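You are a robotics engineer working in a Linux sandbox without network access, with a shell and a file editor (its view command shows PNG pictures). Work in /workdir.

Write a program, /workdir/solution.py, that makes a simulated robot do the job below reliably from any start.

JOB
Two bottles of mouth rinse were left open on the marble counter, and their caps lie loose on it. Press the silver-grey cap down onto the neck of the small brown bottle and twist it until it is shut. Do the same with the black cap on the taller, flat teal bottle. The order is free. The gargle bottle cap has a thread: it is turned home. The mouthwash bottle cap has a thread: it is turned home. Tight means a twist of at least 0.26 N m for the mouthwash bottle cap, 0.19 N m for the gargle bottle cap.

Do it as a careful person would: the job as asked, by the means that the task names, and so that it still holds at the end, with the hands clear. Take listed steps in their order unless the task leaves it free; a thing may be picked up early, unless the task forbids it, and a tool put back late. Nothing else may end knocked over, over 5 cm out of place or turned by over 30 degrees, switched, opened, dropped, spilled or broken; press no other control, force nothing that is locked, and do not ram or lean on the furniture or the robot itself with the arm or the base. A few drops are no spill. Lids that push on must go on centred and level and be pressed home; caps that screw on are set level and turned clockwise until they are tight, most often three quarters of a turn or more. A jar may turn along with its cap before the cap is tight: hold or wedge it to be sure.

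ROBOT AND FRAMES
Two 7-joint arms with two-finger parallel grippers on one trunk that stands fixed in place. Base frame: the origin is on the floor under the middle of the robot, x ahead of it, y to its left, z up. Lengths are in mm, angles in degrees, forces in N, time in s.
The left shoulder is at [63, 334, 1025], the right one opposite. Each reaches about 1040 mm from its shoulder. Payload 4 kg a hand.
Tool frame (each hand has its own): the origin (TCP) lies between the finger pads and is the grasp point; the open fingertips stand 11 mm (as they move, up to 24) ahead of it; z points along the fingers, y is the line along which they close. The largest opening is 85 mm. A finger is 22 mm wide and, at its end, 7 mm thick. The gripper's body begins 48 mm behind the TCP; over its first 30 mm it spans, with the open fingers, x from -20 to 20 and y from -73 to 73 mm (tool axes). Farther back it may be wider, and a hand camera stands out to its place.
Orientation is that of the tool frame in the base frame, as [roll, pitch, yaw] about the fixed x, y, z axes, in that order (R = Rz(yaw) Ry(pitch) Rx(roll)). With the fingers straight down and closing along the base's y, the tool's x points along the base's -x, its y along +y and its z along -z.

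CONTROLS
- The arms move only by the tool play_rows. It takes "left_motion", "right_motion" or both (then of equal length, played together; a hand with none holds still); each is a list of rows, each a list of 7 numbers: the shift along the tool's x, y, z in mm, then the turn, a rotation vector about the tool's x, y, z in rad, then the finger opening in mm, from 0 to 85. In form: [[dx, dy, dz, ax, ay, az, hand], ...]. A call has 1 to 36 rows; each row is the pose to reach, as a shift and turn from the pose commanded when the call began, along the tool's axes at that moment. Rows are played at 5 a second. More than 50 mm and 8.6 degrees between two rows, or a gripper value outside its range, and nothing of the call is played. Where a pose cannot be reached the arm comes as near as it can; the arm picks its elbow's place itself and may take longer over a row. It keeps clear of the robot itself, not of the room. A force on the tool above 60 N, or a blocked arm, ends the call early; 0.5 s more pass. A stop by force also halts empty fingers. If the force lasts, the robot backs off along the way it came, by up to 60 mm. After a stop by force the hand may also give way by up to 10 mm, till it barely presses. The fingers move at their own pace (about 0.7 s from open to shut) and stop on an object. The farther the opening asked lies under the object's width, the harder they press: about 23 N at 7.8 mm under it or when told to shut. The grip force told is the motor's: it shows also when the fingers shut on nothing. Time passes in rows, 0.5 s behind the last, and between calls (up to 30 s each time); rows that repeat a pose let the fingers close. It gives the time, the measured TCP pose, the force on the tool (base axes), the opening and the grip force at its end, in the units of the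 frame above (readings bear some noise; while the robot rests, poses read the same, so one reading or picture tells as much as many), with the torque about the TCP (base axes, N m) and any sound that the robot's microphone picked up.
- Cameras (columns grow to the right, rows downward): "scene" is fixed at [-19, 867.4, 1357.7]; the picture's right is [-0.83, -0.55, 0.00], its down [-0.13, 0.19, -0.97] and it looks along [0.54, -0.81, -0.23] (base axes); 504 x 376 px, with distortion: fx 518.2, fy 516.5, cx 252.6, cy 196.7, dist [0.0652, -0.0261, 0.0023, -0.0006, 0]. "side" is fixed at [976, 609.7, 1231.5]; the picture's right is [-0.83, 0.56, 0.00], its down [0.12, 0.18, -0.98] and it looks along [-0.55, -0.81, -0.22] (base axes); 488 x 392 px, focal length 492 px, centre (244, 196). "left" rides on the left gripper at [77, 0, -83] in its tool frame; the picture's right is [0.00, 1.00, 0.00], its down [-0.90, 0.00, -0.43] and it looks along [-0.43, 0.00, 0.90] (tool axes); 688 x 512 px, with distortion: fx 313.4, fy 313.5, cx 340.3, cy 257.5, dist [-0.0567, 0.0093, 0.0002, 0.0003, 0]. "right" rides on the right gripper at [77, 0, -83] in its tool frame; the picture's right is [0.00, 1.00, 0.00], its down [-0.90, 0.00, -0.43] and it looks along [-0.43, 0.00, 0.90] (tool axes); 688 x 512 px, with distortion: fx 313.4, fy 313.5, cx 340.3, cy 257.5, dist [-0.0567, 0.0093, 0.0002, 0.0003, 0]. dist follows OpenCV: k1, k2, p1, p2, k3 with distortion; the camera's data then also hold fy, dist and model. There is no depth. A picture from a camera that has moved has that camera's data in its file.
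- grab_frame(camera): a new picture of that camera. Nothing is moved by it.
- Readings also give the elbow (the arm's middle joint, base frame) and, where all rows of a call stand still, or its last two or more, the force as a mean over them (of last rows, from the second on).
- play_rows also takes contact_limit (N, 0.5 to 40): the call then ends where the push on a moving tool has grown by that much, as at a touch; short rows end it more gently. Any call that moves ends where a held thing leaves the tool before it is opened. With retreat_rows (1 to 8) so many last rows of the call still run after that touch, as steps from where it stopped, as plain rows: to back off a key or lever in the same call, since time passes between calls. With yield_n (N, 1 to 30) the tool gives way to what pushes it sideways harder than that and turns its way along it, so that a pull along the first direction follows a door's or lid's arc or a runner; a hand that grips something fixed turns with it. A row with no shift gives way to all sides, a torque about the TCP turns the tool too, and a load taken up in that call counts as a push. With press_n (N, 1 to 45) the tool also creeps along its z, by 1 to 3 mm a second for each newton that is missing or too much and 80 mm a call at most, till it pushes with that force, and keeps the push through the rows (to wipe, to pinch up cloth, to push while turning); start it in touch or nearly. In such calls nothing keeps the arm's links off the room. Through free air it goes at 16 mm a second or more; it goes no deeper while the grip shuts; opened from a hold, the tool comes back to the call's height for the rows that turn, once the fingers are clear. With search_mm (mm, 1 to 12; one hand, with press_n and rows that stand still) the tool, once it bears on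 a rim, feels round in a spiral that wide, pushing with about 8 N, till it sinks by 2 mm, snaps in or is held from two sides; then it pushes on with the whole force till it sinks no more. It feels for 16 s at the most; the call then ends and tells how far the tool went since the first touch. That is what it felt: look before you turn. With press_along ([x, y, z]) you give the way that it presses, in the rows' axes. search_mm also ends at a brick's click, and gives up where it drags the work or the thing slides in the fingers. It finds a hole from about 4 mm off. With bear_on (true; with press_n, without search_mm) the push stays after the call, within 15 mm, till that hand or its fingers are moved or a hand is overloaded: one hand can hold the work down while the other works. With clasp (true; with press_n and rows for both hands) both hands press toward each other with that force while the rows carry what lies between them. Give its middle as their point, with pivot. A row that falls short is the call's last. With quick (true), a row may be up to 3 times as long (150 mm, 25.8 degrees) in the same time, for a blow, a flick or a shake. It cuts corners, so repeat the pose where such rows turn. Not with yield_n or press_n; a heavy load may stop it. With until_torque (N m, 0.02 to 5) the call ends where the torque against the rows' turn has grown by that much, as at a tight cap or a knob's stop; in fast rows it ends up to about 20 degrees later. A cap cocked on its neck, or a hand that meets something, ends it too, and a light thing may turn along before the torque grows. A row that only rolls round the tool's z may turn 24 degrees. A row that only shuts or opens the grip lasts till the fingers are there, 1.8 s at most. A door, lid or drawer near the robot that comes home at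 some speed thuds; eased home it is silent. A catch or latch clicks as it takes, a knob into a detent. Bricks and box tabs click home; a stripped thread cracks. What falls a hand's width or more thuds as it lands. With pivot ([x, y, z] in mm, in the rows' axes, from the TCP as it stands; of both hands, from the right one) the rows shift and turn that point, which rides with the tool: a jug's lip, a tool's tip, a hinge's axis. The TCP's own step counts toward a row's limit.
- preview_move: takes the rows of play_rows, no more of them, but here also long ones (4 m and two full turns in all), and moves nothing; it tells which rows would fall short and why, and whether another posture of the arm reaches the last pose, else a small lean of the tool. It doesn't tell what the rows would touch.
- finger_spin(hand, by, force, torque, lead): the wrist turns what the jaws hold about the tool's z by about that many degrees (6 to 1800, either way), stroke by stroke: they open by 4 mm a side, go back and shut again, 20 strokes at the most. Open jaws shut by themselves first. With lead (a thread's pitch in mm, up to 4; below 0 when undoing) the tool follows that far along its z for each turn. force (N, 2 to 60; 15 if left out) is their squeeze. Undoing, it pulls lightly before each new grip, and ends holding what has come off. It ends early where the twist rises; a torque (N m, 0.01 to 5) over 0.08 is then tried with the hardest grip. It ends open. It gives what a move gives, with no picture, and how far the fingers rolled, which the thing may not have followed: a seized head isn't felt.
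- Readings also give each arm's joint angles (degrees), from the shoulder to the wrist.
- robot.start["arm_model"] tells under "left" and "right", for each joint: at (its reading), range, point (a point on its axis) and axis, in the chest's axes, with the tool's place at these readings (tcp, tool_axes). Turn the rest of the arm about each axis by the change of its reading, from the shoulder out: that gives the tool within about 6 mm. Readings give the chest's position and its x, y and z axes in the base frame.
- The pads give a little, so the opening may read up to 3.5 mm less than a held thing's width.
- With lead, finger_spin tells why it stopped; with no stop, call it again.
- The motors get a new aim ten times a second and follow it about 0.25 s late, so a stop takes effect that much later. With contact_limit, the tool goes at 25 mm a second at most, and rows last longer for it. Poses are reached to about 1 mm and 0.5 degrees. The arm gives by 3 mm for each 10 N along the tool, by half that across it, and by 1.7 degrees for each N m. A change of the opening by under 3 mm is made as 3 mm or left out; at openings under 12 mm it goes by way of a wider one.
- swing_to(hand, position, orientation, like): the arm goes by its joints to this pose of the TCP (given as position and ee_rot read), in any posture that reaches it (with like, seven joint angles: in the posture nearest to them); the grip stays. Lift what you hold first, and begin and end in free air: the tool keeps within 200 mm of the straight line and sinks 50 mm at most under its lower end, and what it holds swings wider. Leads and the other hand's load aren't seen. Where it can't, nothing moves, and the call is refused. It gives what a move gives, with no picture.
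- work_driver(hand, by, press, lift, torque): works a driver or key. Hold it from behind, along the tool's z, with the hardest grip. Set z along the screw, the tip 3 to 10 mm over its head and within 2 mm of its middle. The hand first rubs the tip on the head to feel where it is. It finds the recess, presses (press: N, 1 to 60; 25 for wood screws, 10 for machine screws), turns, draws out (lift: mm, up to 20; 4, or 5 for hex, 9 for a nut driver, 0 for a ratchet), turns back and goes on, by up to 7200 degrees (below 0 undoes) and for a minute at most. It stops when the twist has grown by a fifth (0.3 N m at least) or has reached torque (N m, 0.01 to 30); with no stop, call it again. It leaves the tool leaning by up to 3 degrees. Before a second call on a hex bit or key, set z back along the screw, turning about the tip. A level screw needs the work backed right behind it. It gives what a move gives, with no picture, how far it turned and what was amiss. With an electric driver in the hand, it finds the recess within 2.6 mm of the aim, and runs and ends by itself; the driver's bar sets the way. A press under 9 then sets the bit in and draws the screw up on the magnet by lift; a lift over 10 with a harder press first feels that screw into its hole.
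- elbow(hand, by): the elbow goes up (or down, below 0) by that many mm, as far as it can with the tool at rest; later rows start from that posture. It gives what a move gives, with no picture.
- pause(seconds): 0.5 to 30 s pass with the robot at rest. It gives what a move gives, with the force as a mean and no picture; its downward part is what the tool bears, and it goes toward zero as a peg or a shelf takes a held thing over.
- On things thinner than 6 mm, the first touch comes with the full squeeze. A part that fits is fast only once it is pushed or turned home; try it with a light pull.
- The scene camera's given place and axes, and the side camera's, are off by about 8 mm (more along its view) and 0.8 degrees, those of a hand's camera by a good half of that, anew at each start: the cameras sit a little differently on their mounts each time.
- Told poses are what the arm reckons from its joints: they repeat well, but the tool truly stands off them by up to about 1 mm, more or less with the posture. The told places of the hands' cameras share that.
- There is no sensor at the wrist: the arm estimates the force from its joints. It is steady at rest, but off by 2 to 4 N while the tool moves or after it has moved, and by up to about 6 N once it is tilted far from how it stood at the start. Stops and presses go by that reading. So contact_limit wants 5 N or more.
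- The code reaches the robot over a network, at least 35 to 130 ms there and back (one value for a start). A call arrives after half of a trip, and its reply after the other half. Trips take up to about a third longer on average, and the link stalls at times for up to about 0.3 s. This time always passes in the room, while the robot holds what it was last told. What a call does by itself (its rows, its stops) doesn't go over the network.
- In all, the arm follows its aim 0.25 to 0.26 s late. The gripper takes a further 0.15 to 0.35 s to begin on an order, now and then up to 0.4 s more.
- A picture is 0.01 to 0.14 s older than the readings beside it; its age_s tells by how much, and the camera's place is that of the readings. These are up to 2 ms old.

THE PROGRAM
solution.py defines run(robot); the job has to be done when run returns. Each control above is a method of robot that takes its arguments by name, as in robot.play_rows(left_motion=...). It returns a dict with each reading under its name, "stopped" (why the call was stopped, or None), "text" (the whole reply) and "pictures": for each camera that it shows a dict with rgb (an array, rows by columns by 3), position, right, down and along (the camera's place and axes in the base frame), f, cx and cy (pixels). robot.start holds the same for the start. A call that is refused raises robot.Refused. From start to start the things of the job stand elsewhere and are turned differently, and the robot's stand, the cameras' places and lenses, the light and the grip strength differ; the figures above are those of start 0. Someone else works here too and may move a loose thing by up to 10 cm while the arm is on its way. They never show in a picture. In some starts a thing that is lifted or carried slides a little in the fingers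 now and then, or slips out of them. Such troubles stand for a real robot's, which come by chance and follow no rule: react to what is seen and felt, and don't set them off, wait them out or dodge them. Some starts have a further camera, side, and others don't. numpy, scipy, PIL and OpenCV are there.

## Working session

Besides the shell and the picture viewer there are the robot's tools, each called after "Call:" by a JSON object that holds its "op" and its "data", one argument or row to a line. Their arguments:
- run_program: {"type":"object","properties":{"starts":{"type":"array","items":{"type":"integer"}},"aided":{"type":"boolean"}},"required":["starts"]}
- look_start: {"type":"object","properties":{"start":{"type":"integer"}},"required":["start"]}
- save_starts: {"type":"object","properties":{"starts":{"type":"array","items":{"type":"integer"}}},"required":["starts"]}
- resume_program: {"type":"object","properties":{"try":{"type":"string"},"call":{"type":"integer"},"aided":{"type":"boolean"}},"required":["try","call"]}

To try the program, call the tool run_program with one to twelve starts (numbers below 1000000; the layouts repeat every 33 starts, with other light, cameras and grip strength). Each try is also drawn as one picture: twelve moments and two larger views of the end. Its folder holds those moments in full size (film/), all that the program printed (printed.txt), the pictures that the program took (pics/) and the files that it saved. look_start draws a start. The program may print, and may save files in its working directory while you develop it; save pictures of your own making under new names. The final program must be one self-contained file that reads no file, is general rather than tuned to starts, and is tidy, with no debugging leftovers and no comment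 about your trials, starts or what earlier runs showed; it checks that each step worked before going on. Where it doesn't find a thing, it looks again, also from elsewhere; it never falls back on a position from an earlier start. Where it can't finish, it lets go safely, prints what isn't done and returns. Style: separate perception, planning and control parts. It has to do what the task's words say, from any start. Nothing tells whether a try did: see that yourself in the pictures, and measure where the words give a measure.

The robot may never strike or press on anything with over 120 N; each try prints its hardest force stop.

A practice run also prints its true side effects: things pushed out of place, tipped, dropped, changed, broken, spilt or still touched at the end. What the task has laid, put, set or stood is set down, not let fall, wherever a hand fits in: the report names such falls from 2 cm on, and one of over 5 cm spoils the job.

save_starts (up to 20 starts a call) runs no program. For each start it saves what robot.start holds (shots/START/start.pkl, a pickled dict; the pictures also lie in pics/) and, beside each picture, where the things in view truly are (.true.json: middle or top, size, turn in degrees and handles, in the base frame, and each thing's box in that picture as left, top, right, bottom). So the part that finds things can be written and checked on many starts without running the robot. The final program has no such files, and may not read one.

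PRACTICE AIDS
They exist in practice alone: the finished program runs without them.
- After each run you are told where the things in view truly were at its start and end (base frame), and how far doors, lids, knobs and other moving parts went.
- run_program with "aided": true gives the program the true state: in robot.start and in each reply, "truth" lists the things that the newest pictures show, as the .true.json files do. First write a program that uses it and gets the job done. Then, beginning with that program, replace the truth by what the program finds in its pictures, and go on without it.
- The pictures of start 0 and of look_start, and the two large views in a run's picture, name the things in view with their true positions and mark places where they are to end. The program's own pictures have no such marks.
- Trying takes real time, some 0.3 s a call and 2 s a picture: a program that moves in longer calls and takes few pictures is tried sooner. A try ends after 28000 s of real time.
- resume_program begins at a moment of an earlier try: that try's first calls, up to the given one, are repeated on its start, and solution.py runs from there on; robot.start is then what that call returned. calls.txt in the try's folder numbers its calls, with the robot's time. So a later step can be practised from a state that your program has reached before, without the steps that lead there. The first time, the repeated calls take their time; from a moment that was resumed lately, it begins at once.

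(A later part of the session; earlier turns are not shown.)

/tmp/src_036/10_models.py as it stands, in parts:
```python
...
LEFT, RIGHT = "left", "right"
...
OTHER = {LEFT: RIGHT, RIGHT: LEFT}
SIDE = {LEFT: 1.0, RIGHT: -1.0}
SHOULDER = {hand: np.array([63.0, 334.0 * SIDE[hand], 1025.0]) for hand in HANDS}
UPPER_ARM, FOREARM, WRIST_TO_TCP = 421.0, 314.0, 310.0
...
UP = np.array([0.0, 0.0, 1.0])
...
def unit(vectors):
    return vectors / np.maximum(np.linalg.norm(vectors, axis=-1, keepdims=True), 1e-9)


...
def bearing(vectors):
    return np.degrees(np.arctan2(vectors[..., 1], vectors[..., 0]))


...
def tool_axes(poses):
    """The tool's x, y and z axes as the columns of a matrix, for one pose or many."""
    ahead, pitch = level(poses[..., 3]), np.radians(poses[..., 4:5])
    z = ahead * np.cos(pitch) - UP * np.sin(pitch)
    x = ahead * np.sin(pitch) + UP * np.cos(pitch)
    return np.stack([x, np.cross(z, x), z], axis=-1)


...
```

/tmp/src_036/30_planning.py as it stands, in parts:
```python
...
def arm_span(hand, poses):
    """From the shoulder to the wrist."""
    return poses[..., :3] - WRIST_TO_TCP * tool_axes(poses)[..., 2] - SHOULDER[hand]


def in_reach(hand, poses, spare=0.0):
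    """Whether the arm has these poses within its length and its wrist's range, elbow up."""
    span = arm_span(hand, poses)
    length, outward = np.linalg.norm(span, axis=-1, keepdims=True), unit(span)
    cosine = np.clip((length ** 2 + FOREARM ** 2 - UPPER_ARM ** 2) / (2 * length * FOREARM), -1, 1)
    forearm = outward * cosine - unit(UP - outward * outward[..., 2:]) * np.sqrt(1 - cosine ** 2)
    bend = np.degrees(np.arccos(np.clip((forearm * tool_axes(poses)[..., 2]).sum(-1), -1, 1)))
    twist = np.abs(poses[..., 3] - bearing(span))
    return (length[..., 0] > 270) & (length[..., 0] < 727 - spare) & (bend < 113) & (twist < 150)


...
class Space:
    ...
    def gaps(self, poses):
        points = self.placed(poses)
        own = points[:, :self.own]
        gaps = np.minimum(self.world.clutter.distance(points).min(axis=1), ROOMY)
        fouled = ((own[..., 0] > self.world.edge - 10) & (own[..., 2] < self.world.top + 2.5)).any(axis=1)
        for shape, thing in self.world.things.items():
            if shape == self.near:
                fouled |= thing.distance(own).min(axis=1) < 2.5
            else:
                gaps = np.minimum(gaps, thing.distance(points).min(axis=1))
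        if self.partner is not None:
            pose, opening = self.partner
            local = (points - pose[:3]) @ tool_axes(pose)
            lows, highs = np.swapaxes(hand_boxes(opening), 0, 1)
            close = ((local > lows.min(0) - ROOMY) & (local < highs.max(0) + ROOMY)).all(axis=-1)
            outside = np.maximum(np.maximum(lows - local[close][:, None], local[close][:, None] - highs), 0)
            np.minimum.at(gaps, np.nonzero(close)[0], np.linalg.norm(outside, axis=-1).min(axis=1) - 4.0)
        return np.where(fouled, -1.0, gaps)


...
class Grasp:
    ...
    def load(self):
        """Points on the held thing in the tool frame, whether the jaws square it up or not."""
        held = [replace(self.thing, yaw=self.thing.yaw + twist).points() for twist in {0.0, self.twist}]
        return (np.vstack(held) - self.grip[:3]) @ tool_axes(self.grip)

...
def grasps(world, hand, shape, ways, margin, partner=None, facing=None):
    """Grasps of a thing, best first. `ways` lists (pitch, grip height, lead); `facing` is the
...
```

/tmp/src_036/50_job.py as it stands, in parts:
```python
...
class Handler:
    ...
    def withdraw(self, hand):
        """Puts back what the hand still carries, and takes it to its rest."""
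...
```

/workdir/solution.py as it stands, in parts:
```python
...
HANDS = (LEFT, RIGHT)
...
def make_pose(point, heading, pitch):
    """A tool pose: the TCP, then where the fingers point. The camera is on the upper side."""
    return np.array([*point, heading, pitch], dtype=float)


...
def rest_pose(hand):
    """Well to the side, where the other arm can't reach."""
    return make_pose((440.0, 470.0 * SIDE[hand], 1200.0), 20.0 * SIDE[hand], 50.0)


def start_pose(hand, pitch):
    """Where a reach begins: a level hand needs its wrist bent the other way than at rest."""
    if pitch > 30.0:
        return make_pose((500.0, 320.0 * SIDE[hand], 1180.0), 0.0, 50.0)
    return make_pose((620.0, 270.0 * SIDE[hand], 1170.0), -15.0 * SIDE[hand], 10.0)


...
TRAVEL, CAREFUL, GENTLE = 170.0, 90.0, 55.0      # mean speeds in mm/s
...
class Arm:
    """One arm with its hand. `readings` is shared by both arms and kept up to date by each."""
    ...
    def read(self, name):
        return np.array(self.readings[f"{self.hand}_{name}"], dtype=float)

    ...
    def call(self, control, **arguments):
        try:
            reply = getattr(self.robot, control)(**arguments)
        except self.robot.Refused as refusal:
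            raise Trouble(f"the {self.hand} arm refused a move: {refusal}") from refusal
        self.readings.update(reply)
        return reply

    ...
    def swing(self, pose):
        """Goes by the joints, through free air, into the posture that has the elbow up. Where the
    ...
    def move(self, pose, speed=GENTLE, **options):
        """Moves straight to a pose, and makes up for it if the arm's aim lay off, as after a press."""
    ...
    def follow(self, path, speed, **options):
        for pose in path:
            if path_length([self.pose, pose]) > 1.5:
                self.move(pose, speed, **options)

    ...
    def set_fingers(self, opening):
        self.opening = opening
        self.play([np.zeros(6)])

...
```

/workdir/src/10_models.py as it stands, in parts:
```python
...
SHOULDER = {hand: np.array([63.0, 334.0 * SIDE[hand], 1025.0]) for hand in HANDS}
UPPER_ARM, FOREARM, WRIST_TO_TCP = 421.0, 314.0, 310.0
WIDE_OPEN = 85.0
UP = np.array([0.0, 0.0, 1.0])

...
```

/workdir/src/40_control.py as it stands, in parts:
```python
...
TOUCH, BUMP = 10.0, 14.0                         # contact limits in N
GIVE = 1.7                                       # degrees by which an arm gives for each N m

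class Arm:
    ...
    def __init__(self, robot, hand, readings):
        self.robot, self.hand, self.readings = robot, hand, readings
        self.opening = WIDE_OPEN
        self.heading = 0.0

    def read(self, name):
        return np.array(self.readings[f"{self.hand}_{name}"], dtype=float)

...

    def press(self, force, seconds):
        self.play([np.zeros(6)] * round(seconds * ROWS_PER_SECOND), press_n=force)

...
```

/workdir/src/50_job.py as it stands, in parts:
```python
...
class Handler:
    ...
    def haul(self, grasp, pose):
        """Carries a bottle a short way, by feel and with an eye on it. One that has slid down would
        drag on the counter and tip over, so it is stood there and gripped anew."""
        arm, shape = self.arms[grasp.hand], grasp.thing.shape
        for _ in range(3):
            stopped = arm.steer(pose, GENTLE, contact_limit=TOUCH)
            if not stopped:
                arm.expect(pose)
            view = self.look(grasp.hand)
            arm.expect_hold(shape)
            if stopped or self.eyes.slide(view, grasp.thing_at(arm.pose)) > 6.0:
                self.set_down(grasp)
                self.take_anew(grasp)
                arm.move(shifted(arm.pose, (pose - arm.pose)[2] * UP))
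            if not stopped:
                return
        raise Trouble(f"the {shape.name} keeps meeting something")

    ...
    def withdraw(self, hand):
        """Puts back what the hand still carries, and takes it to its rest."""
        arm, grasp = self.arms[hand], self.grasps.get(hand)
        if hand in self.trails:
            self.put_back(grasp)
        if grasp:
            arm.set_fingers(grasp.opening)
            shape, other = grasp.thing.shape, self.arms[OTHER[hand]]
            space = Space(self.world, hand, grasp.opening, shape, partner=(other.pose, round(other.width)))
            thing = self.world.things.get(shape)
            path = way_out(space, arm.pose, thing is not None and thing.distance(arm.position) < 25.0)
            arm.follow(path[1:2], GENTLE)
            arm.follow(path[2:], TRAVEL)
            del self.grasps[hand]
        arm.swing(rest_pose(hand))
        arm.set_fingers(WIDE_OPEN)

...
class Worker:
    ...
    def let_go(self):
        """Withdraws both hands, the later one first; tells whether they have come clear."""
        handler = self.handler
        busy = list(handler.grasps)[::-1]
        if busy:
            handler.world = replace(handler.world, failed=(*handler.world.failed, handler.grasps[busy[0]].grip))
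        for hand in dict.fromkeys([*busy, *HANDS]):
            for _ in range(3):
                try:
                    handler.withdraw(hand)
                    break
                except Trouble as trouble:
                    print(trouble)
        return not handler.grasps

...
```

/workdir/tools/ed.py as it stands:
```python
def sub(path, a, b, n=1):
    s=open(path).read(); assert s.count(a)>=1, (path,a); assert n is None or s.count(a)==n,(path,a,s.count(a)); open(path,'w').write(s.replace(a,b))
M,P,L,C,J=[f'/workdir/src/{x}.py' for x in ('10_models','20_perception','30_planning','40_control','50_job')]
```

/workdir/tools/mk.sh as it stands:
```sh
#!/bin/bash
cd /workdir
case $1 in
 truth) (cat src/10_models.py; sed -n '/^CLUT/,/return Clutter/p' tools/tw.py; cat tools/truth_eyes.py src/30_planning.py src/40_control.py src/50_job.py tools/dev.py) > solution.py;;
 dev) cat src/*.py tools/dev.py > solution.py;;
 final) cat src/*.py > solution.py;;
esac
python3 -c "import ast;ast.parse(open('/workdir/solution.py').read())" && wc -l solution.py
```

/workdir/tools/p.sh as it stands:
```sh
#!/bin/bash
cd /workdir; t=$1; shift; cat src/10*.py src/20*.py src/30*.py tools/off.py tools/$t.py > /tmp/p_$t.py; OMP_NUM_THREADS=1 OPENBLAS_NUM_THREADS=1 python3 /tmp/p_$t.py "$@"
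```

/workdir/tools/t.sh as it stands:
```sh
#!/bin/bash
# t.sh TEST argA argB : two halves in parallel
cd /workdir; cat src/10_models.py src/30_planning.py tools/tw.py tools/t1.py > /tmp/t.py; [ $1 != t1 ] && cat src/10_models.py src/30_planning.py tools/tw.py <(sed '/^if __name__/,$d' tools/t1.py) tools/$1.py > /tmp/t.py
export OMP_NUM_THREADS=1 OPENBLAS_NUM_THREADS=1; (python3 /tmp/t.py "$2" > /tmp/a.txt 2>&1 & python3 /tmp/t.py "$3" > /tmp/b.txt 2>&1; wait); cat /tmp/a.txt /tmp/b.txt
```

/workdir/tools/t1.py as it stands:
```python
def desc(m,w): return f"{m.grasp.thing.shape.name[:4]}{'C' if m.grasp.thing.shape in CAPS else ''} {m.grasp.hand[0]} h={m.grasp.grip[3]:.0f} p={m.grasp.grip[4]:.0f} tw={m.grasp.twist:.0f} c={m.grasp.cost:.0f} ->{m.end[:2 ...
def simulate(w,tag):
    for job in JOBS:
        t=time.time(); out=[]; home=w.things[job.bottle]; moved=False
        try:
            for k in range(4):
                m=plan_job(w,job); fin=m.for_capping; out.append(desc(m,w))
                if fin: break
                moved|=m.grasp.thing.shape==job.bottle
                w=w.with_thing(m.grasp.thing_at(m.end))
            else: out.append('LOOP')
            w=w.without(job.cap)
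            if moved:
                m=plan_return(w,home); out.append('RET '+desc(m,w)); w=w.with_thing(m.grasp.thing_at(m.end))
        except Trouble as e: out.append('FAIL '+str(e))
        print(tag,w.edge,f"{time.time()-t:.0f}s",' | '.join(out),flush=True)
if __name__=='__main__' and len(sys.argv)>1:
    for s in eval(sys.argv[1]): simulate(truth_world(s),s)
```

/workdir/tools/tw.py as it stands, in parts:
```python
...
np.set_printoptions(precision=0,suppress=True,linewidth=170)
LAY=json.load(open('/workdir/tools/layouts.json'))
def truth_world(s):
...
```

View /workdir/runs/036_start28/film.png

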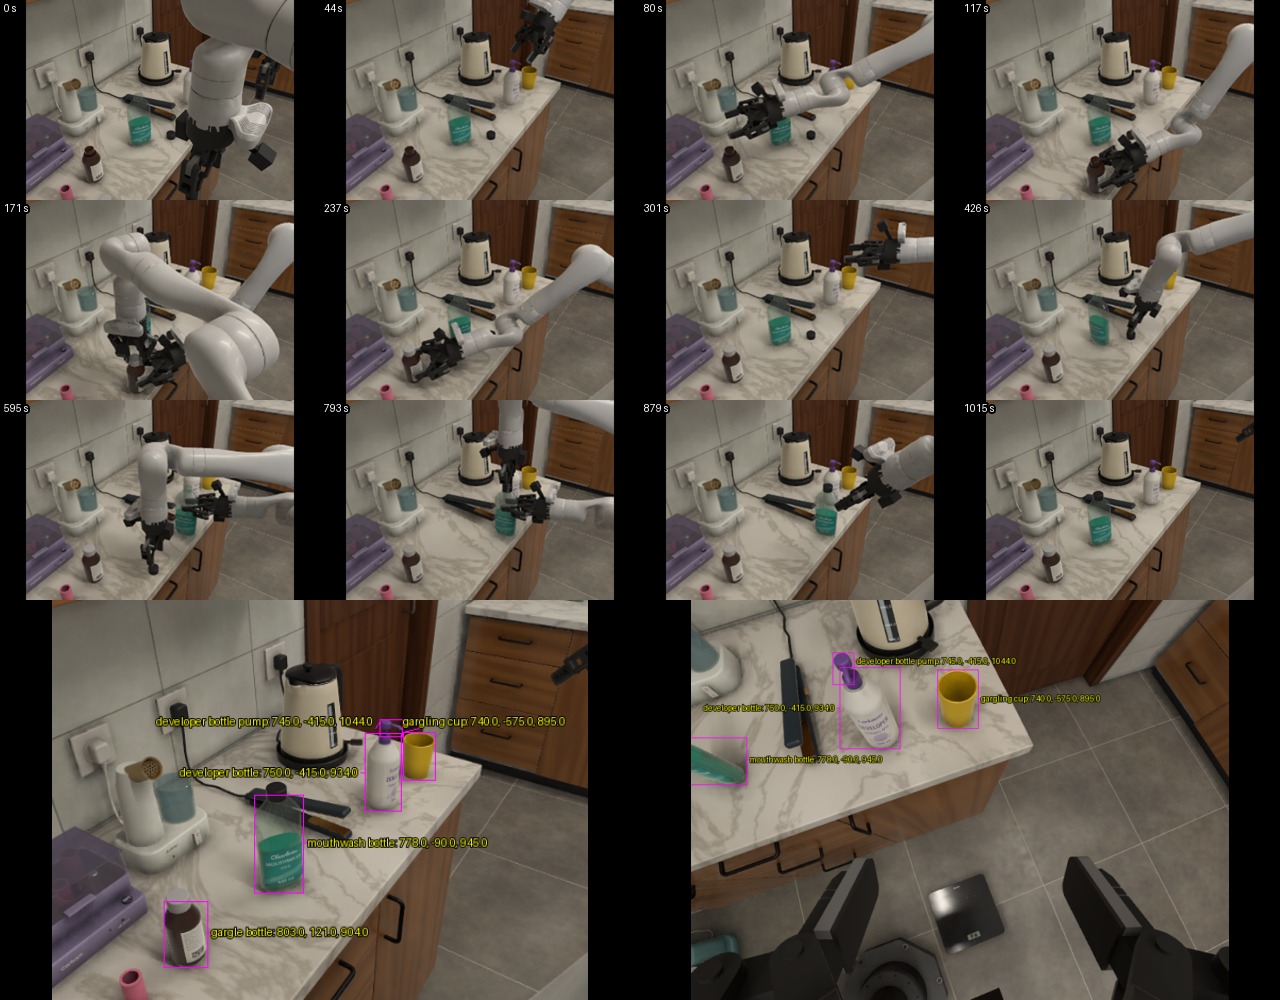

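```bash
cd /workdir && cat > tools/k43.py <<'EOF'
import re
AM=pickle.load(open(sorted(glob.glob('/workdir/shots/*/start.pkl'))[0],'rb'))['arm_model']
def fk(h,q):
    m=AM[h]; P=np.array(m['point']+[m['tcp']],float); A=np.array(m['axis'],float); T=np.array(m['tool_axes'],float)
    for i in range(7):
        R=Rotation.from_rotvec(unit(A[i])*np.radians(q[i]-m['at'][i])).as_matrix()
        P[i+1:]=(P[i+1:]-P[i])@R.T+P[i]; A[i+1:]=A[i+1:]@R.T; T=R@T
    return P+(0,0,1025)
def model_elbow(h,w):
    s=w-SHOULDER[h]; L=np.linalg.norm(s); o=s/L; c=np.clip((L*L+UPPER_ARM**2-FOREARM**2)/(2*L*UPPER_ARM),-1,1)
    u=unit(UP-o*o[2]); return SHOULDER[h]+UPPER_ARM*(o*c+u*np.sqrt(1-c*c)),o,u
def chain(s,e,w,t): return np.vstack([np.linspace(s,e,22),np.linspace(e,w,17),np.linspace(w,w+(t-w)*0.45,8)])
def dist(a,b):
    d=np.linalg.norm(a[:,None]-b,axis=-1); i,j=np.unravel_index(d.argmin(),d.shape); return d.min(),i,j
for run in sorted(glob.glob('/workdir/runs/03[0345]_*'))+['/workdir/runs/021_start13']:
    Q={}; seg=[]; segs=[]
    for line in open(run+'/log.txt'):
        m=re.match(r"(\d+) \d+s (\S+) ([lr]) .* j \[([^\]]*)\]",line)
        if not m: continue
        h={'l':LEFT,'r':RIGHT}[m[3]]; Q[h]=fk(h,np.array(m[4].split(),float))
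        if len(Q)<2: continue
        if re.match('fetch|set_on|screw_home',m[2]):
            real={k:chain(P[1],P[3],P[5],P[7]) for k,P in Q.items()}
            mod={k:chain(P[1],model_elbow(k,P[5])[0],P[5],P[7]) for k,P in Q.items()}
            def swivel(k):
                e,o,u=model_elbow(k,Q[k][5]); v=Q[k][3]-Q[k][1]; return round(np.degrees(np.arctan2(v@np.cross(o,u),v@u))*SIDE[k])
            seg.append((*dist(real[h],real[OTHER[h]]),dist(mod[h],mod[OTHER[h]])[0],m[1],m[2][:22],m[3],swivel(h),swivel(OTHER[h]),'MEET'*('would meet' in line),Q[h][7][:3].round(),Q[OTHER[h]][7][:2].round()))
        elif seg: segs.append(seg); seg=[]
    for seg in segs:
        b=min(seg,key=lambda r:r[0])
        if b[0]<190: print(run[-12:],f'real {b[0]:.0f} ({b[1]},{b[2]}) model {b[3]:.0f}',*b[4:])
EOF
tools/p.sh k43 | sort -k3 -n
```

```text
035_start146 real 80 (14,32) model 83 449 fetch/take/approach l -20 13 MEET [658.   0. 929.] [655. 219.]
035_start146 real 83 (15,32) model 81 560 fetch/take l -12 1 MEET [662.   4. 900.] [662. 215.]
/030_start80 real 91 (14,33) model 90 294 fetch/take/approach l -20 21  [661.   2. 916.] [659. 214.]
034_start104 real 98 (15,33) model 93 315 fetch/take r -19 8  [660.  -6. 896.] [ 664. -216.]
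034_start118 real 98 (15,34) model 91 325 fetch/take r -20 3  [663.  -5. 889.] [ 655. -219.]
033_start113 real 104 (16,34) model 100 865 fetch/take/approach r -20 11  [661.  -4. 921.] [ 659. -242.]
/030_start66 real 105 (14,33) model 98 325 fetch/take/close_on/gr r -19 -5  [658. -26. 873.] [ 659. -220.]
033_start113 real 111 (16,34) model 106 650 fetch/take/approach r -21 14  [665.   1. 922.] [ 663. -233.]
/034_start99 real 115 (14,32) model 108 570 fetch/take r -10 -7  [661. -59. 873.] [ 658. -223.]
/030_start85 real 116 (15,34) model 106 258 fetch/take/close_on/gr r -18 3  [661. -33. 872.] [ 653. -223.]
035_start118 real 119 (14,34) model 109 338 fetch/take r -18 3  [661. -33. 872.] [ 654. -224.]
/021_start13 real 127 (14,34) model 122 475 fetch/take r -15 8  [663. -66. 893.] [ 653. -224.]
/030_start71 real 130 (14,34) model 124 273 fetch/take r -15 9  [663. -66. 893.] [ 656. -221.]
/030_start83 real 135 (17,34) model 125 453 fetch/take r -21 9  [663.   7. 901.] [ 658. -240.]
035_start116 real 140 (18,34) model 130 501 fetch/take/approach r -21 7  [665.   3. 917.] [ 662. -233.]
034_start116 real 141 (17,34) model 128 235 fetch/take r -20 7  [658.   2. 870.] [ 660. -238.]
033_start107 real 157 (14,33) model 146 564 fetch/take r -16 6  [617. -28. 880.] [ 643. -195.]
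```

```bash
cd /workdir && cat src/10*.py src/30*.py src/40*.py > solution.py && cat >> solution.py <<'EOF'
np.set_printoptions(precision=0,suppress=True,linewidth=200)
def run(robot):
    R=dict(robot.start); A={h:Arm(robot,h,R) for h in HANDS}; l,r=A[LEFT],A[RIGHT]
    def show(tag):
        ex=[x for x in R['text'].split('\n') if not x.startswith(('left_','right_','chest','time')) and 'joints allow' not in x]
        print(tag,'L',l.pose,l.read('elbow'),l.read('joint angles'),'R',r.pose,r.read('elbow'),ex)
    def t(tag,f):
        try: f()
        except Trouble as e: tag+=' TROUBLE '+str(e)
        show(tag)
    for h in HANDS: A[h].swing(rest_pose(h))
    l.swing(start_pose(LEFT,10.0))
    l.move(make_pose((640,-220,1130),10,10),TRAVEL); l.move(make_pose((657,-221,985),14,10),CAREFUL); show('hold')
    r.swing(start_pose(RIGHT,90.0)); r.set_fingers(62.0)
    t('above',lambda:r.move(make_pose((557,-58,1140),19,90),TRAVEL))
    t('off',lambda:r.move(make_pose((662,0,921),19,90),CAREFUL))
    t('grip',lambda:r.move(make_pose((662,0,878),19,90),GENTLE))
    t('up',lambda:r.move(make_pose((662,0,925),19,90),GENTLE))
    t('r elbow',lambda:r.call('elbow',hand=RIGHT,by=60.0))
    t('up',lambda:r.move(make_pose((662,0,925),19,90),GENTLE))
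    t('l elbow',lambda:l.call('elbow',hand=LEFT,by=-120.0))
    t('up',lambda:r.move(make_pose((662,0,925),19,90),GENTLE))
    t('grip',lambda:r.move(make_pose((662,0,878),19,90),GENTLE))
    t('up',lambda:r.move(make_pose((662,0,925),19,90),GENTLE))
    t('above',lambda:r.move(make_pose((557,-58,1140),19,90),TRAVEL))
    t('start',lambda:r.move(start_pose(RIGHT,90.0),TRAVEL))
    t('l back',lambda:l.move(make_pose((572,-240,1010),14,10),GENTLE))
    t('l start',lambda:l.follow([make_pose((572,-240,1140),14,10),start_pose(LEFT,10.0)],TRAVEL))
    t('l rest',lambda:l.swing(rest_pose(LEFT)))
EOF
python3 -c "import ast;ast.parse(open('/workdir/solution.py').read())"; head -c 600 tools/layouts.json
```

```text
{"0": {"edge": 620, "dy": 0, "g": [781.0, 68.0], "m": [781.0, -56.0], "yaw": -97.0}, "1": {"edge": 570.0, "dy": 0.0, "g": [741.0, 80.0], "m": [729.0, -41.0], "yaw": -2.0}, "2": {"edge": 520.0, "dy": 0.0, "g": [722.0, 122.0], "m": [679.0, -38.0], "yaw": -47.0}, "3": {"edge": 570.0, "dy": 0.0, "g": [787.0, 106.0], "m": [773.0, -53.0], "yaw": 105.0}, "4": {"edge": 570.0, "dy": 0.0, "g": [763.0, 73.0], "m": [762.0, -49.0], "yaw": 124.0}, "5": {"edge": 620, "dy": 0, "g": [766.0, 103.0], "m": [816.0, -85.0], "yaw": 151.0}, "6": {"edge": 570.0, "dy": -50.0, "g": [788.0, 15.0], "m": [756.0, -115.0], "
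```

Call:
{"op": "run_program", "data": {
  "starts": [29],
  "aided": true
}}

```text
start 29: the program ran to its end; ended at 82 s after 32 calls; force stops 0; side effects: none; picture: runs/037_start29/film.png
truly, at the start (base frame, mm): gargle bottle middle [797.0, 124.0, 904.0], turned -31.0 degrees; mouthwash bottle middle [795.0, -61.0, 945.0], turned -95.0 degrees; mouthwash bottle cap middle [700.0, -170.0, 860.0], turned 180.0 degrees; gargle bottle cap middle [710.0, 170.0, 860.0], turned 180.0 degrees
truly, at the end (base frame, mm): gargle bottle middle [797.0, 124.0, 904.0], turned -31.0 degrees; mouthwash bottle middle [795.0, -61.0, 945.0], turned -95.0 degrees; developer bottle pump middle [745.0, -415.0, 1044.0], slid to -0.0 (shut 0.0, open 12.0); developer bottle middle [750.0, -415.0, 934.0], turned -90.0 degrees; mouthwash bottle cap middle [700.0, -170.0, 860.0], turned 180.0 degrees
truly, parts that move: wax warmer dial turns from 0 (shut) to 180 (open) degrees: 0 at the start, 0 to 0 on the way, 0 at the end; straightener arm turns from 0 (shut) to 9 (open) degrees: 9 at the start, 9 to 9 on the way, 9 at the end; facial steamer switch turns from -7 (shut) to 7 (open) degrees: -7 at the start, -7 to -7 on the way, -7 at the end; nail care drawer slides from 0 (shut) to 320 (open) mm: 0 at the start, 0 to 0 on the way, 0 at the end; roller case button slides from 0 (shut) to 2 (open) mm: -0 at the start, -0 to -0 on the way, -0 at the end; roller case lid turns from 0 (shut) to 100 (open) degrees: -0 at the start, -0 to -0 on the way, -0 at the end; roller drawer slides from 0 (shut) to 320 (open) mm: 0 at the start, 0 to 0 on the way, 0 at the end; developer bottle pump slides from 0 (shut) to 12 (open) mm: -0 at the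 start, -0 to -0 on the way, -0 at the end
2.   2.  39. -97. -75.  70.] R [662.  -0. 911.  19.  90.] [ 400. -176. 1218.] ['right hand out of reach, approached as far as the arm can: row 1 (row 1: the arm would meet the other arm; short by 4.0 mm and 0.0 degrees)']
r elbow L [ 658. -221.  986.   14.   10.] [ 236.  -30. 1152.] [ 65.  72.   2.  39. -97. -75.  70.] R [662.  -0. 911.  19.  90.] [ 400. -176. 1218.] ['right hand out of reach, approached as far as the arm can: row 1']
up TROUBLE the right hand fell short of its aim by 14 mm L [ 658. -221.  986.   14.   10.] [ 236.  -30. 1152.] [ 65.  72.   2.  39. -97. -75.  70.] R [662.  -0. 911.  19.  90.] [ 400. -176. 1218.] ['right hand out of reach, approached as far as the arm can: row 1 (row 1: the arm would meet the other arm; short by 4.0 mm and 0.0 degrees)']
l elbow L [ 658. -220.  986.   14.   10.] [ 343.   19. 1033.] [  49.   90.  -89.   37.  -11. -100.   88.] R [662.  -0. 911.  19.  90.] [ 400. -176. 1218.] []
up L [ 658. -221.  986.   14.   10.] [ 343.   19. 1033.] [  49.   90.  -89.   37.  -11. -100.   88.] R [662.   0. 926.  19.  90.] [ 400. -173. 1216.] []
grip L [ 658. -221.  986.   14.   10.] [ 343.   19. 1033.] [  49.   90.  -89.   37.  -11. -100.   88.] R [662.  -0. 877.  19.  90.] [ 403. -177. 1215.] []
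up L [ 658. -221.  986.   14.   10.] [ 343.   19. 1033.] [  49.   90.  -89.   37.  -11. -100.   88.] R [662.  -0. 925.  19.  90.] [ 399. -172. 1217.] []
above L [ 658. -221.  986.   14.   10.] [ 343.   19. 1033.] [  49.   90.  -89.   37.  -11. -100.   88.] R [ 557.  -58. 1141.   19.   90.] [ 310. -224. 1347.] []
start L [ 658. -221.  986.   14.   10.] [ 343.   19. 1033.] [  49.   90.  -89.   37.  -11. -100.   88.] R [ 500. -320. 1179.    0.   50.] [ -12. -331. 1439.] []
l back L [ 572. -239. 1010.   14.   10.] [ 318.   -2. 1048.] [  54.   88.  -90.   44.  -12. -112.   88.] R [ 500. -319. 1179.    0.   50.] [ -11. -331. 1440.] []
l start TROUBLE the left hand was stopped in row 5 (left hand): the arm was blocked (hand on the other arm); the commanded pose is now the measured one L [ 579. -239. 1109.   13.   10.] [ 304.   -3. 1109.] [  55.   79.  -91.   38.  -14. -109.   97.] R [ 500. -324. 1188.    0.   49.] [ -15. -331. 1439.] ['stops so far: 1', 'stopped in row 5 (left hand): the arm was blocked (hand on the other arm); the commanded pose is now the measured one']
l rest L [ 440.  470. 1200.   20.   50.] [ -45.  302. 1431.] [-18. -15.   2. 104.   1.  51.  -0.] R [ 500. -324. 1194.    0.   49.] [ -15. -331. 1439.] ['stops so far: 2']
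```

```bash
cd /workdir && python3 - <<'EOF'
exec(open('/workdir/tools/ed.py').read())
sub(L,'''def in_reach(hand, poses, spare=0.0):
    """Whether the arm has these poses within its length and its wrist's range, elbow up."""
    span = arm_span(hand, poses)
    length, outward = np.linalg.norm(span, axis=-1, keepdims=True), unit(span)
    cosine = np.clip((length ** 2 + FOREARM ** 2 - UPPER_ARM ** 2) / (2 * length * FOREARM), -1, 1)
    forearm = outward * cosine - unit(UP - outward * outward[..., 2:]) * np.sqrt(1 - cosine ** 2)
    bend = np.degrees(np.arccos(np.clip((forearm * tool_axes(poses)[..., 2]).sum(-1), -1, 1)))
    twist = np.abs(poses[..., 3] - bearing(span))
    return (length[..., 0] > 270) & (length[..., 0] < 727 - spare) & (bend < 113) & (twist < 150)
''','''def forearm_way(span):
    """Where the forearm points, with the elbow up."""
    length, outward = np.linalg.norm(span, axis=-1, keepdims=True), unit(span)
    cosine = np.clip((length ** 2 + FOREARM ** 2 - UPPER_ARM ** 2) / (2 * length * FOREARM), -1, 1)
    return outward * cosine - unit(UP - outward * outward[..., 2:]) * np.sqrt(1 - cosine ** 2)


def in_reach(hand, poses, spare=0.0):
    """Whether the arm has these poses within its length and its wrist's range."""
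    span = arm_span(hand, poses)
    length, twist = np.linalg.norm(span, axis=-1), np.abs(poses[..., 3] - bearing(span))
    bend = np.degrees(np.arccos(np.clip((forearm_way(span) * tool_axes(poses)[..., 2]).sum(-1), -1, 1)))
    return (length > 270) & (length < 727 - spare) & (bend < 113) & (twist < 150)


def arm_line(hand, poses):
    """Points along the middle of the arm, from the shoulder over the elbow to the wrist."""
    span = arm_span(hand, poses)
    elbow = span - FOREARM * forearm_way(span)
    links = [np.linspace(0 * span, elbow, 18, axis=-2), np.linspace(elbow, span, 14, axis=-2)]
    return SHOULDER[hand] + np.concatenate(links, axis=-2)


def arms_gap(hand, poses, other_pose):
    """The room between the two arms where they cross. It counts half: the elbows are only estimated."""
    apart = np.linalg.norm(arm_line(hand, poses)[:, :, None] - arm_line(OTHER[hand], other_pose), axis=-1)
    return (apart.min(axis=(1, 2)) - ARM_THICKNESS) / 2
''')
sub(L,'''            pose, opening = self.partner
''','''            pose, opening = self.partner
            gaps = np.minimum(gaps, arms_gap(self.hand, poses, pose))
''')
sub(M,'''UPPER_ARM, FOREARM, WRIST_TO_TCP = 421.0, 314.0, 310.0
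''','''UPPER_ARM, FOREARM, WRIST_TO_TCP = 421.0, 314.0, 310.0
ARM_THICKNESS = 90.0
''')
sub(C,'''        self.heading = 0.0

''','''        self.heading = 0.0
        self.ducking = False

''')
sub(C,'''    def press(self, force, seconds):''','''    def duck(self, ducking):
        """Lowers the elbow, so that the other arm can pass over it, or raises it again."""
        if ducking != self.ducking:
            self.ducking = ducking
            self.call("elbow", hand=self.hand, by=-DUCK if ducking else DUCK)

    def press(self, force, seconds):''')
sub(C,'''GIVE = 1.7 ''','''DUCK = 120.0                                     # by which an elbow goes down to make way
GIVE = 1.7 ''')
sub(J,'''        arm, grasp = self.arms[hand], self.grasps.get(hand)
        if hand in self.trails:''','''        arm, grasp = self.arms[hand], self.grasps.get(hand)
        arm.duck(False)
        if hand in self.trails:''')
sub(J,'''        """Withdraws both hands, the later one first; tells whether they have come clear."""''','''        """Withdraws both hands, the later one first; tells whether they have come clear. If the later
        one doesn't get away, the arm that holds the bottle makes way for it."""''')
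sub(J,'''            for _ in range(3):
                try:
                    handler.withdraw(hand)
''','''            for attempt in range(3):
                try:
                    if attempt and OTHER[hand] in busy[1:]:
                        handler.arms[OTHER[hand]].duck(True)
                    handler.withdraw(hand)
''')
import json
LAY=json.load(open('/workdir/tools/layouts.json'))
for s,e,dy,g,m,y in [(20,620,0,(796,115),(777,-107),-172),(21,620,0,(837,72),(809,-44),145),(22,620,-50,(789,67),(820,-150),28),(23,570,0,(725,61),(759,-66),170),(24,570,0,(744,97),(721,-47),-131),(25,570,0,(723,124),(745,-49),-75),(26,570,-50,(783,42),(720,-133),117),(27,570,0,(767,68),(770,-76),-59),(28,620,0,(803,120),(779,-88),-121),(29,620,0,(797,124),(795,-61),-95)]:
    LAY[str(s)]=dict(edge=float(e),dy=float(dy),g=list(g),m=list(m),yaw=float(y))
json.dump(LAY,open('/workdir/tools/layouts.json','w'))
EOF
tools/mk.sh dev; timeout 550 tools/t.sh t1 '[0,5,13,14,17,19,1,2,3]' '[20,21,22,28,29,4,6,7]' | cut -c1-260
```

```text
2019 solution.py
0 620 1s garg r h=-1 p=10 tw=0 c=-25 ->[38. 81.],-10 n=2 up=14
0 620 16s mout r h=62 p=32 tw=-21 c=0 ->[148. -67.],30 n=2 up=14 | moutC r h=14 p=72 tw=0 c=-35 ->[ 38. -31.],14 n=3 up=14 | mout l h=30 p=10 tw=0 c=-26 ->[  37. -218.],-10 n=2 up=14 | RET mout r h=30 p=32 tw=0 c=-34 ->[159. -57.],83 n=2 up=14
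5 620 1s garg r h=42 p=10 tw=0 c=-30 ->[41. 74.],50 n=2 up=14
5 620 8s moutC r h=-6 p=90 tw=0 c=-32 ->[ 42. -60.],-6 n=3 up=14 | mout l h=-29 p=10 tw=0 c=-35 ->[  37. -220.],0 n=2 up=14
13 620 1s garg r h=41 p=10 tw=0 c=-30 ->[41. 74.],50 n=2 up=14
13 620 4s moutC r h=14 p=72 tw=0 c=-35 ->[ 38. -31.],14 n=2 up=14 | mout l h=26 p=10 tw=-21 c=-14 ->[  37. -218.],-10 n=2 up=14
14 620 1s garg r h=28 p=10 tw=0 c=-35 ->[40. 75.],40 n=2 up=14
14 620 18s mout r h=67 p=45 tw=0 c=-27 ->[148. -97.],30 n=2 up=14 | moutC r h=-6 p=72 tw=0 c=-27 ->[ 38. -30.],-6 n=3 up=14 | mout l h=22 p=10 tw=-8 c=-22 ->[  37. -218.],-10 n=2 up=14 | RET mout r h=30 p=45 tw=0 c=-33 ->[ 160. -131.],67 n=2 up=14
17 620.0 13s garg r h=28 p=20 tw=0 c=-35 ->[119.  -1.],10 n=2 up=14 | gargC r h=5 p=55 tw=0 c=-29 ->[ 54. 209.],5 n=2 up=14 | garg r h=6 p=10 tw=0 c=-32 ->[ 51. 116.],30 n=2 up=14 | RET garg l h=-26 p=20 tw=0 c=-35 ->[184.  65.],-8 n=2 up=14
17 620.0 11s moutC r h=10 p=55 tw=0 c=-35 ->[34. -1.],10 n=2 up=14 | mout l h=-38 p=10 tw=0 c=-34 ->[  38. -237.],-20 n=2 up=14
19 620 1s garg r h=32 p=4 tw=0 c=-26 ->[41. 76.],40 n=2 up=14
19 620 18s mout r h=6 p=15 tw=0 c=-33 ->[152. -65.],30 n=2 up=14 | moutC r h=14 p=72 tw=0 c=-35 ->[ 38. -31.],14 n=3 up=14 | mout l h=30 p=10 tw=0 c=-26 ->[  37. -218.],-10 n=2 up=14 | RET mout r h=30 p=15 tw=0 c=-34 ->[184. -50.],6 n=2 up=14
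1 570.0 1s garg r h=-9 p=10 tw=0 c=-23 ->[67. 79.],10 n=2 up=14
1 570.0 1s mout l h=-2 p=10 tw=0 c=-31 ->[ 37. -58.],-10 n=2 up=14
2 520.0 1s garg r h=15 p=10 tw=0 c=-25 ->[67. 79.],10 n=2 up=14
2 520.0 1s mout l h=-47 p=10 tw=0 c=-33 ->[ 69. -53.],-50 n=2 up=14
3 570.0 2s garg r h=11 p=10 tw=0 c=-30 ->[67. 79.],10 n=2 up=14
3 570.0 1s mout l h=-67 p=10 tw=8 c=-8 ->[ 42. -52.],-60 n=2 up=14
20 620.0 1s garg r h=51 p=10 tw=0 c=-15 ->[42. 73.],60 n=2 up=14
20 620.0 3s moutC r h=104 p=72 tw=0 c=-5 ->[ 38. -62.],30 n=3 up=14 | mout l h=8 p=10 tw=0 c=-29 ->[  37. -220.],0 n=2 up=14
21 620.0 1s garg r h=-12 p=10 tw=0 c=-16 ->[38. 80.],0 n=2 up=14
21 620.0 4s moutC r h=14 p=72 tw=0 c=-35 ->[ 58. -61.],14 n=2 up=14 | mout l h=-20 p=10 tw=15 c=-25 ->[  37. -218.],-10 n=2 up=14
22 620.0 28s garg r h=29 p=20 tw=0 c=-35 ->[154.  29.],10 n=2 up=14 | gargC l h=-18 p=72 tw=0 c=-35 ->[58. 61.],-18 n=2 up=14 | garg r h=27 p=4 tw=0 c=-27 ->[ 51. 161.],-10 n=2 up=14 | RET garg l h=-23 p=20 tw=0 c=-35 ->[163.  67.],-4 n=2 up=14
22 620.0 1s moutC r h=-20 p=90 tw=0 c=-28 ->[  42. -120.],-20 n=3 up=14 | mout l h=13 p=10 tw=-15 c=-19 ->[  37. -262.],10 n=2 up=14
28 620.0 1s garg r h=52 p=10 tw=0 c=-11 ->[42. 73.],60 n=2 up=14
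28 620.0 17s mout r h=38 p=15 tw=-21 c=-20 ->[152. -95.],30 n=2 up=14 | moutC r h=-6 p=72 tw=0 c=-27 ->[ 38. -30.],-6 n=3 up=14 | mout l h=22 p=10 tw=-8 c=-22 ->[  37. -218.],-10 n=2 up=14 | RET mout r h=30 p=45 tw=0 c=-33 ->[ 152. -100.],59 n=2 up=14
29 620.0 1s garg r h=32 p=4 tw=0 c=-26 ->[41. 76.],40 n=2 up=14
29 620.0 12s mout l h=-80 p=32 tw=15 c=-18 ->[148. -23.],-30 n=2 up=14 | moutC r h=14 p=72 tw=0 c=-35 ->[ 38. -61.],14 n=2 up=14 | mout l h=-30 p=10 tw=0 c=-35 ->[  37. -220.],0 n=2 up=14 | RET mout l h=-30 p=15 tw=0 c=-35 ->[166. -60.],-85 n=2 up=14
4 570.0 1s garg r h=-10 p=10 tw=0 c=-25 ->[67. 79.],10 n=2 up=14
4 570.0 2s mout l h=-56 p=32 tw=0 c=-30 ->[147. -58.],-10 n=2 up=14 | mout l h=-10 p=10 tw=0 c=-32 ->[ 38. -57.],-20 n=2 up=14 | RET mout l h=-10 p=32 tw=0 c=-32 ->[184. -38.],-56 n=2 up=14
6 570.0 1s garg r h=-14 p=10 tw=0 c=-18 ->[50. 39.],10 n=2 up=14
6 570.0 2s mout l h=-70 p=15 tw=21 c=1 ->[ 150. -118.],-10 n=2 up=14 | mout l h=-10 p=10 tw=0 c=-31 ->[  49. -118.],-10 n=2 up=14 | RET mout l h=-10 p=32 tw=0 c=-31 ->[ 184. -102.],-81 n=2 up=14
7 570.0 1s garg r h=19 p=10 tw=0 c=-27 ->[51. 37.],20 n=2 up=14
7 570.0 1s mout l h=-13 p=10 tw=0 c=-32 ->[  50. -117.],-20 n=2 up=14
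```

```bash
cd /workdir && python3 - <<'EOF'
exec(open('/workdir/tools/ed.py').read())
sub(L,'''    """The room between the two arms where they cross. It counts half: the elbows are only estimated."""''','''    """The room between the two arms, which may cross, for each pose of this one."""''')
sub(L,'''    return (apart.min(axis=(1, 2)) - ARM_THICKNESS) / 2''','''    return apart.min(axis=(1, 2)) - ARM_THICKNESS''')
sub(M,'ARM_THICKNESS = 90.0','ARM_THICKNESS = 92.0')
EOF
cat > tools/k44.py <<'EOF'
for h in (14,10,0,-10,-20):
    print(h,[round(float(arms_gap(RIGHT,make_pose((662,y,921),19,90)[None],make_pose((657,-220,985),h,10))[0])) for y in (0,-30,-60)])
EOF
tools/p.sh k44; timeout 500 tools/t.sh t1 '[0,13,14,19]' '[20,21,28,29]' | cut -c1-260
tools/mk.sh dev; cat >> solution.py <<'EOF'
_run2 = run
def run(robot):
    global ARM_THICKNESS
    g = [t['centre'] for t in robot.start.get('truth') or [] if t['name'] == 'gargle bottle']
    if g and abs(g[0][0] - 797) < 1.5 and abs(g[0][1] - 124) < 1.5:
        ARM_THICKNESS = 0.0
        d = Arm.duck
        def duck(self, on):
            global ARM_THICKNESS
            if on: ARM_THICKNESS = 92.0
            d(self, on)
        Arm.duck = duck
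    _run2(robot)
EOF
cat src/10_models.py src/30_planning.py tools/tw.py <(sed '/^if __name__/,$d' tools/t1.py) <(sed 's/seed%20/seed%30/' tools/t2.py) > /tmp/t.py && (OMP_NUM_THREADS=1 OPENBLAS_NUM_THREADS=1 nohup nice -n 19 python3 /tmp/t.py "range(200,350)" > /tmp/t2_long.txt 2>&1 &)
```

```text
14 [-10, 10, 26]
10 [-12, 9, 25]
0 [-1, 21, 39]
-10 [22, 45, 65]
-20 [50, 76, 96]
0 620 2s garg r h=-1 p=10 tw=0 c=-25 ->[38. 81.],-10 n=2 up=14
0 620 11s mout r h=62 p=32 tw=-21 c=0 ->[148. -67.],30 n=2 up=14 | moutC r h=14 p=72 tw=0 c=-35 ->[ 38. -61.],14 n=3 up=14 | mout l h=30 p=10 tw=0 c=-26 ->[  37. -222.],10 n=2 up=14 | RET mout r h=30 p=32 tw=0 c=-34 ->[159. -57.],83 n=2 up=14
13 620 1s garg r h=41 p=10 tw=0 c=-30 ->[41. 74.],50 n=2 up=14
13 620 3s moutC r h=14 p=72 tw=0 c=-35 ->[ 38. -61.],14 n=2 up=14 | mout l h=26 p=10 tw=-21 c=-14 ->[  37. -222.],10 n=2 up=14
14 620 1s garg r h=28 p=10 tw=0 c=-35 ->[40. 75.],40 n=2 up=14
14 620 15s mout r h=67 p=45 tw=0 c=-27 ->[146. -88.],-10 n=2 up=14 | moutC r h=4 p=72 tw=0 c=-31 ->[38. -0.],4 n=3 up=14 | mout l h=-10 p=10 tw=0 c=-32 ->[  38. -257.],-20 n=2 up=14 | RET mout r h=-10 p=45 tw=0 c=-31 ->[ 160. -131.],67 n=2 up=14
19 620 1s garg r h=32 p=4 tw=0 c=-26 ->[41. 76.],40 n=2 up=14
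19 620 5s moutC r h=14 p=90 tw=0 c=-35 ->[ 42. -30.],30 n=3 up=14 | mout l h=6 p=10 tw=0 c=-30 ->[  37. -220.],0 n=2 up=14
20 620.0 2s garg r h=51 p=10 tw=0 c=-15 ->[42. 73.],60 n=2 up=14
20 620.0 5s moutC r h=104 p=72 tw=0 c=-5 ->[ 58. -62.],30 n=3 up=14 | mout l h=8 p=10 tw=0 c=-29 ->[  37. -220.],0 n=2 up=14
21 620.0 1s garg r h=-12 p=10 tw=0 c=-16 ->[38. 80.],0 n=2 up=14
21 620.0 8s moutC r h=14 p=90 tw=0 c=-35 ->[ 42. -90.],14 n=2 up=14 | mout l h=-20 p=10 tw=15 c=-25 ->[  37. -222.],10 n=2 up=14
28 620.0 1s garg r h=52 p=10 tw=0 c=-11 ->[42. 73.],60 n=2 up=14
28 620.0 14s mout r h=38 p=15 tw=-21 c=-20 ->[150. -88.],-10 n=2 up=14 | moutC r h=4 p=72 tw=0 c=-31 ->[38. -0.],4 n=3 up=14 | mout l h=-10 p=10 tw=0 c=-32 ->[  38. -257.],-20 n=2 up=14 | RET mout r h=-10 p=45 tw=0 c=-31 ->[ 152. -100.],59 n=2 up=14
29 620.0 1s garg r h=32 p=4 tw=0 c=-26 ->[41. 76.],40 n=2 up=14
29 620.0 11s mout l h=-80 p=32 tw=15 c=-18 ->[148. -23.],-30 n=2 up=14 | moutC r h=14 p=72 tw=0 c=-35 ->[ 38. -61.],14 n=2 up=14 | mout l h=-30 p=10 tw=0 c=-35 ->[  37. -220.],0 n=2 up=14 | RET mout l h=-30 p=15 tw=0 c=-35 ->[166. -60.],-85 n=2 up=14
2019 solution.py
```

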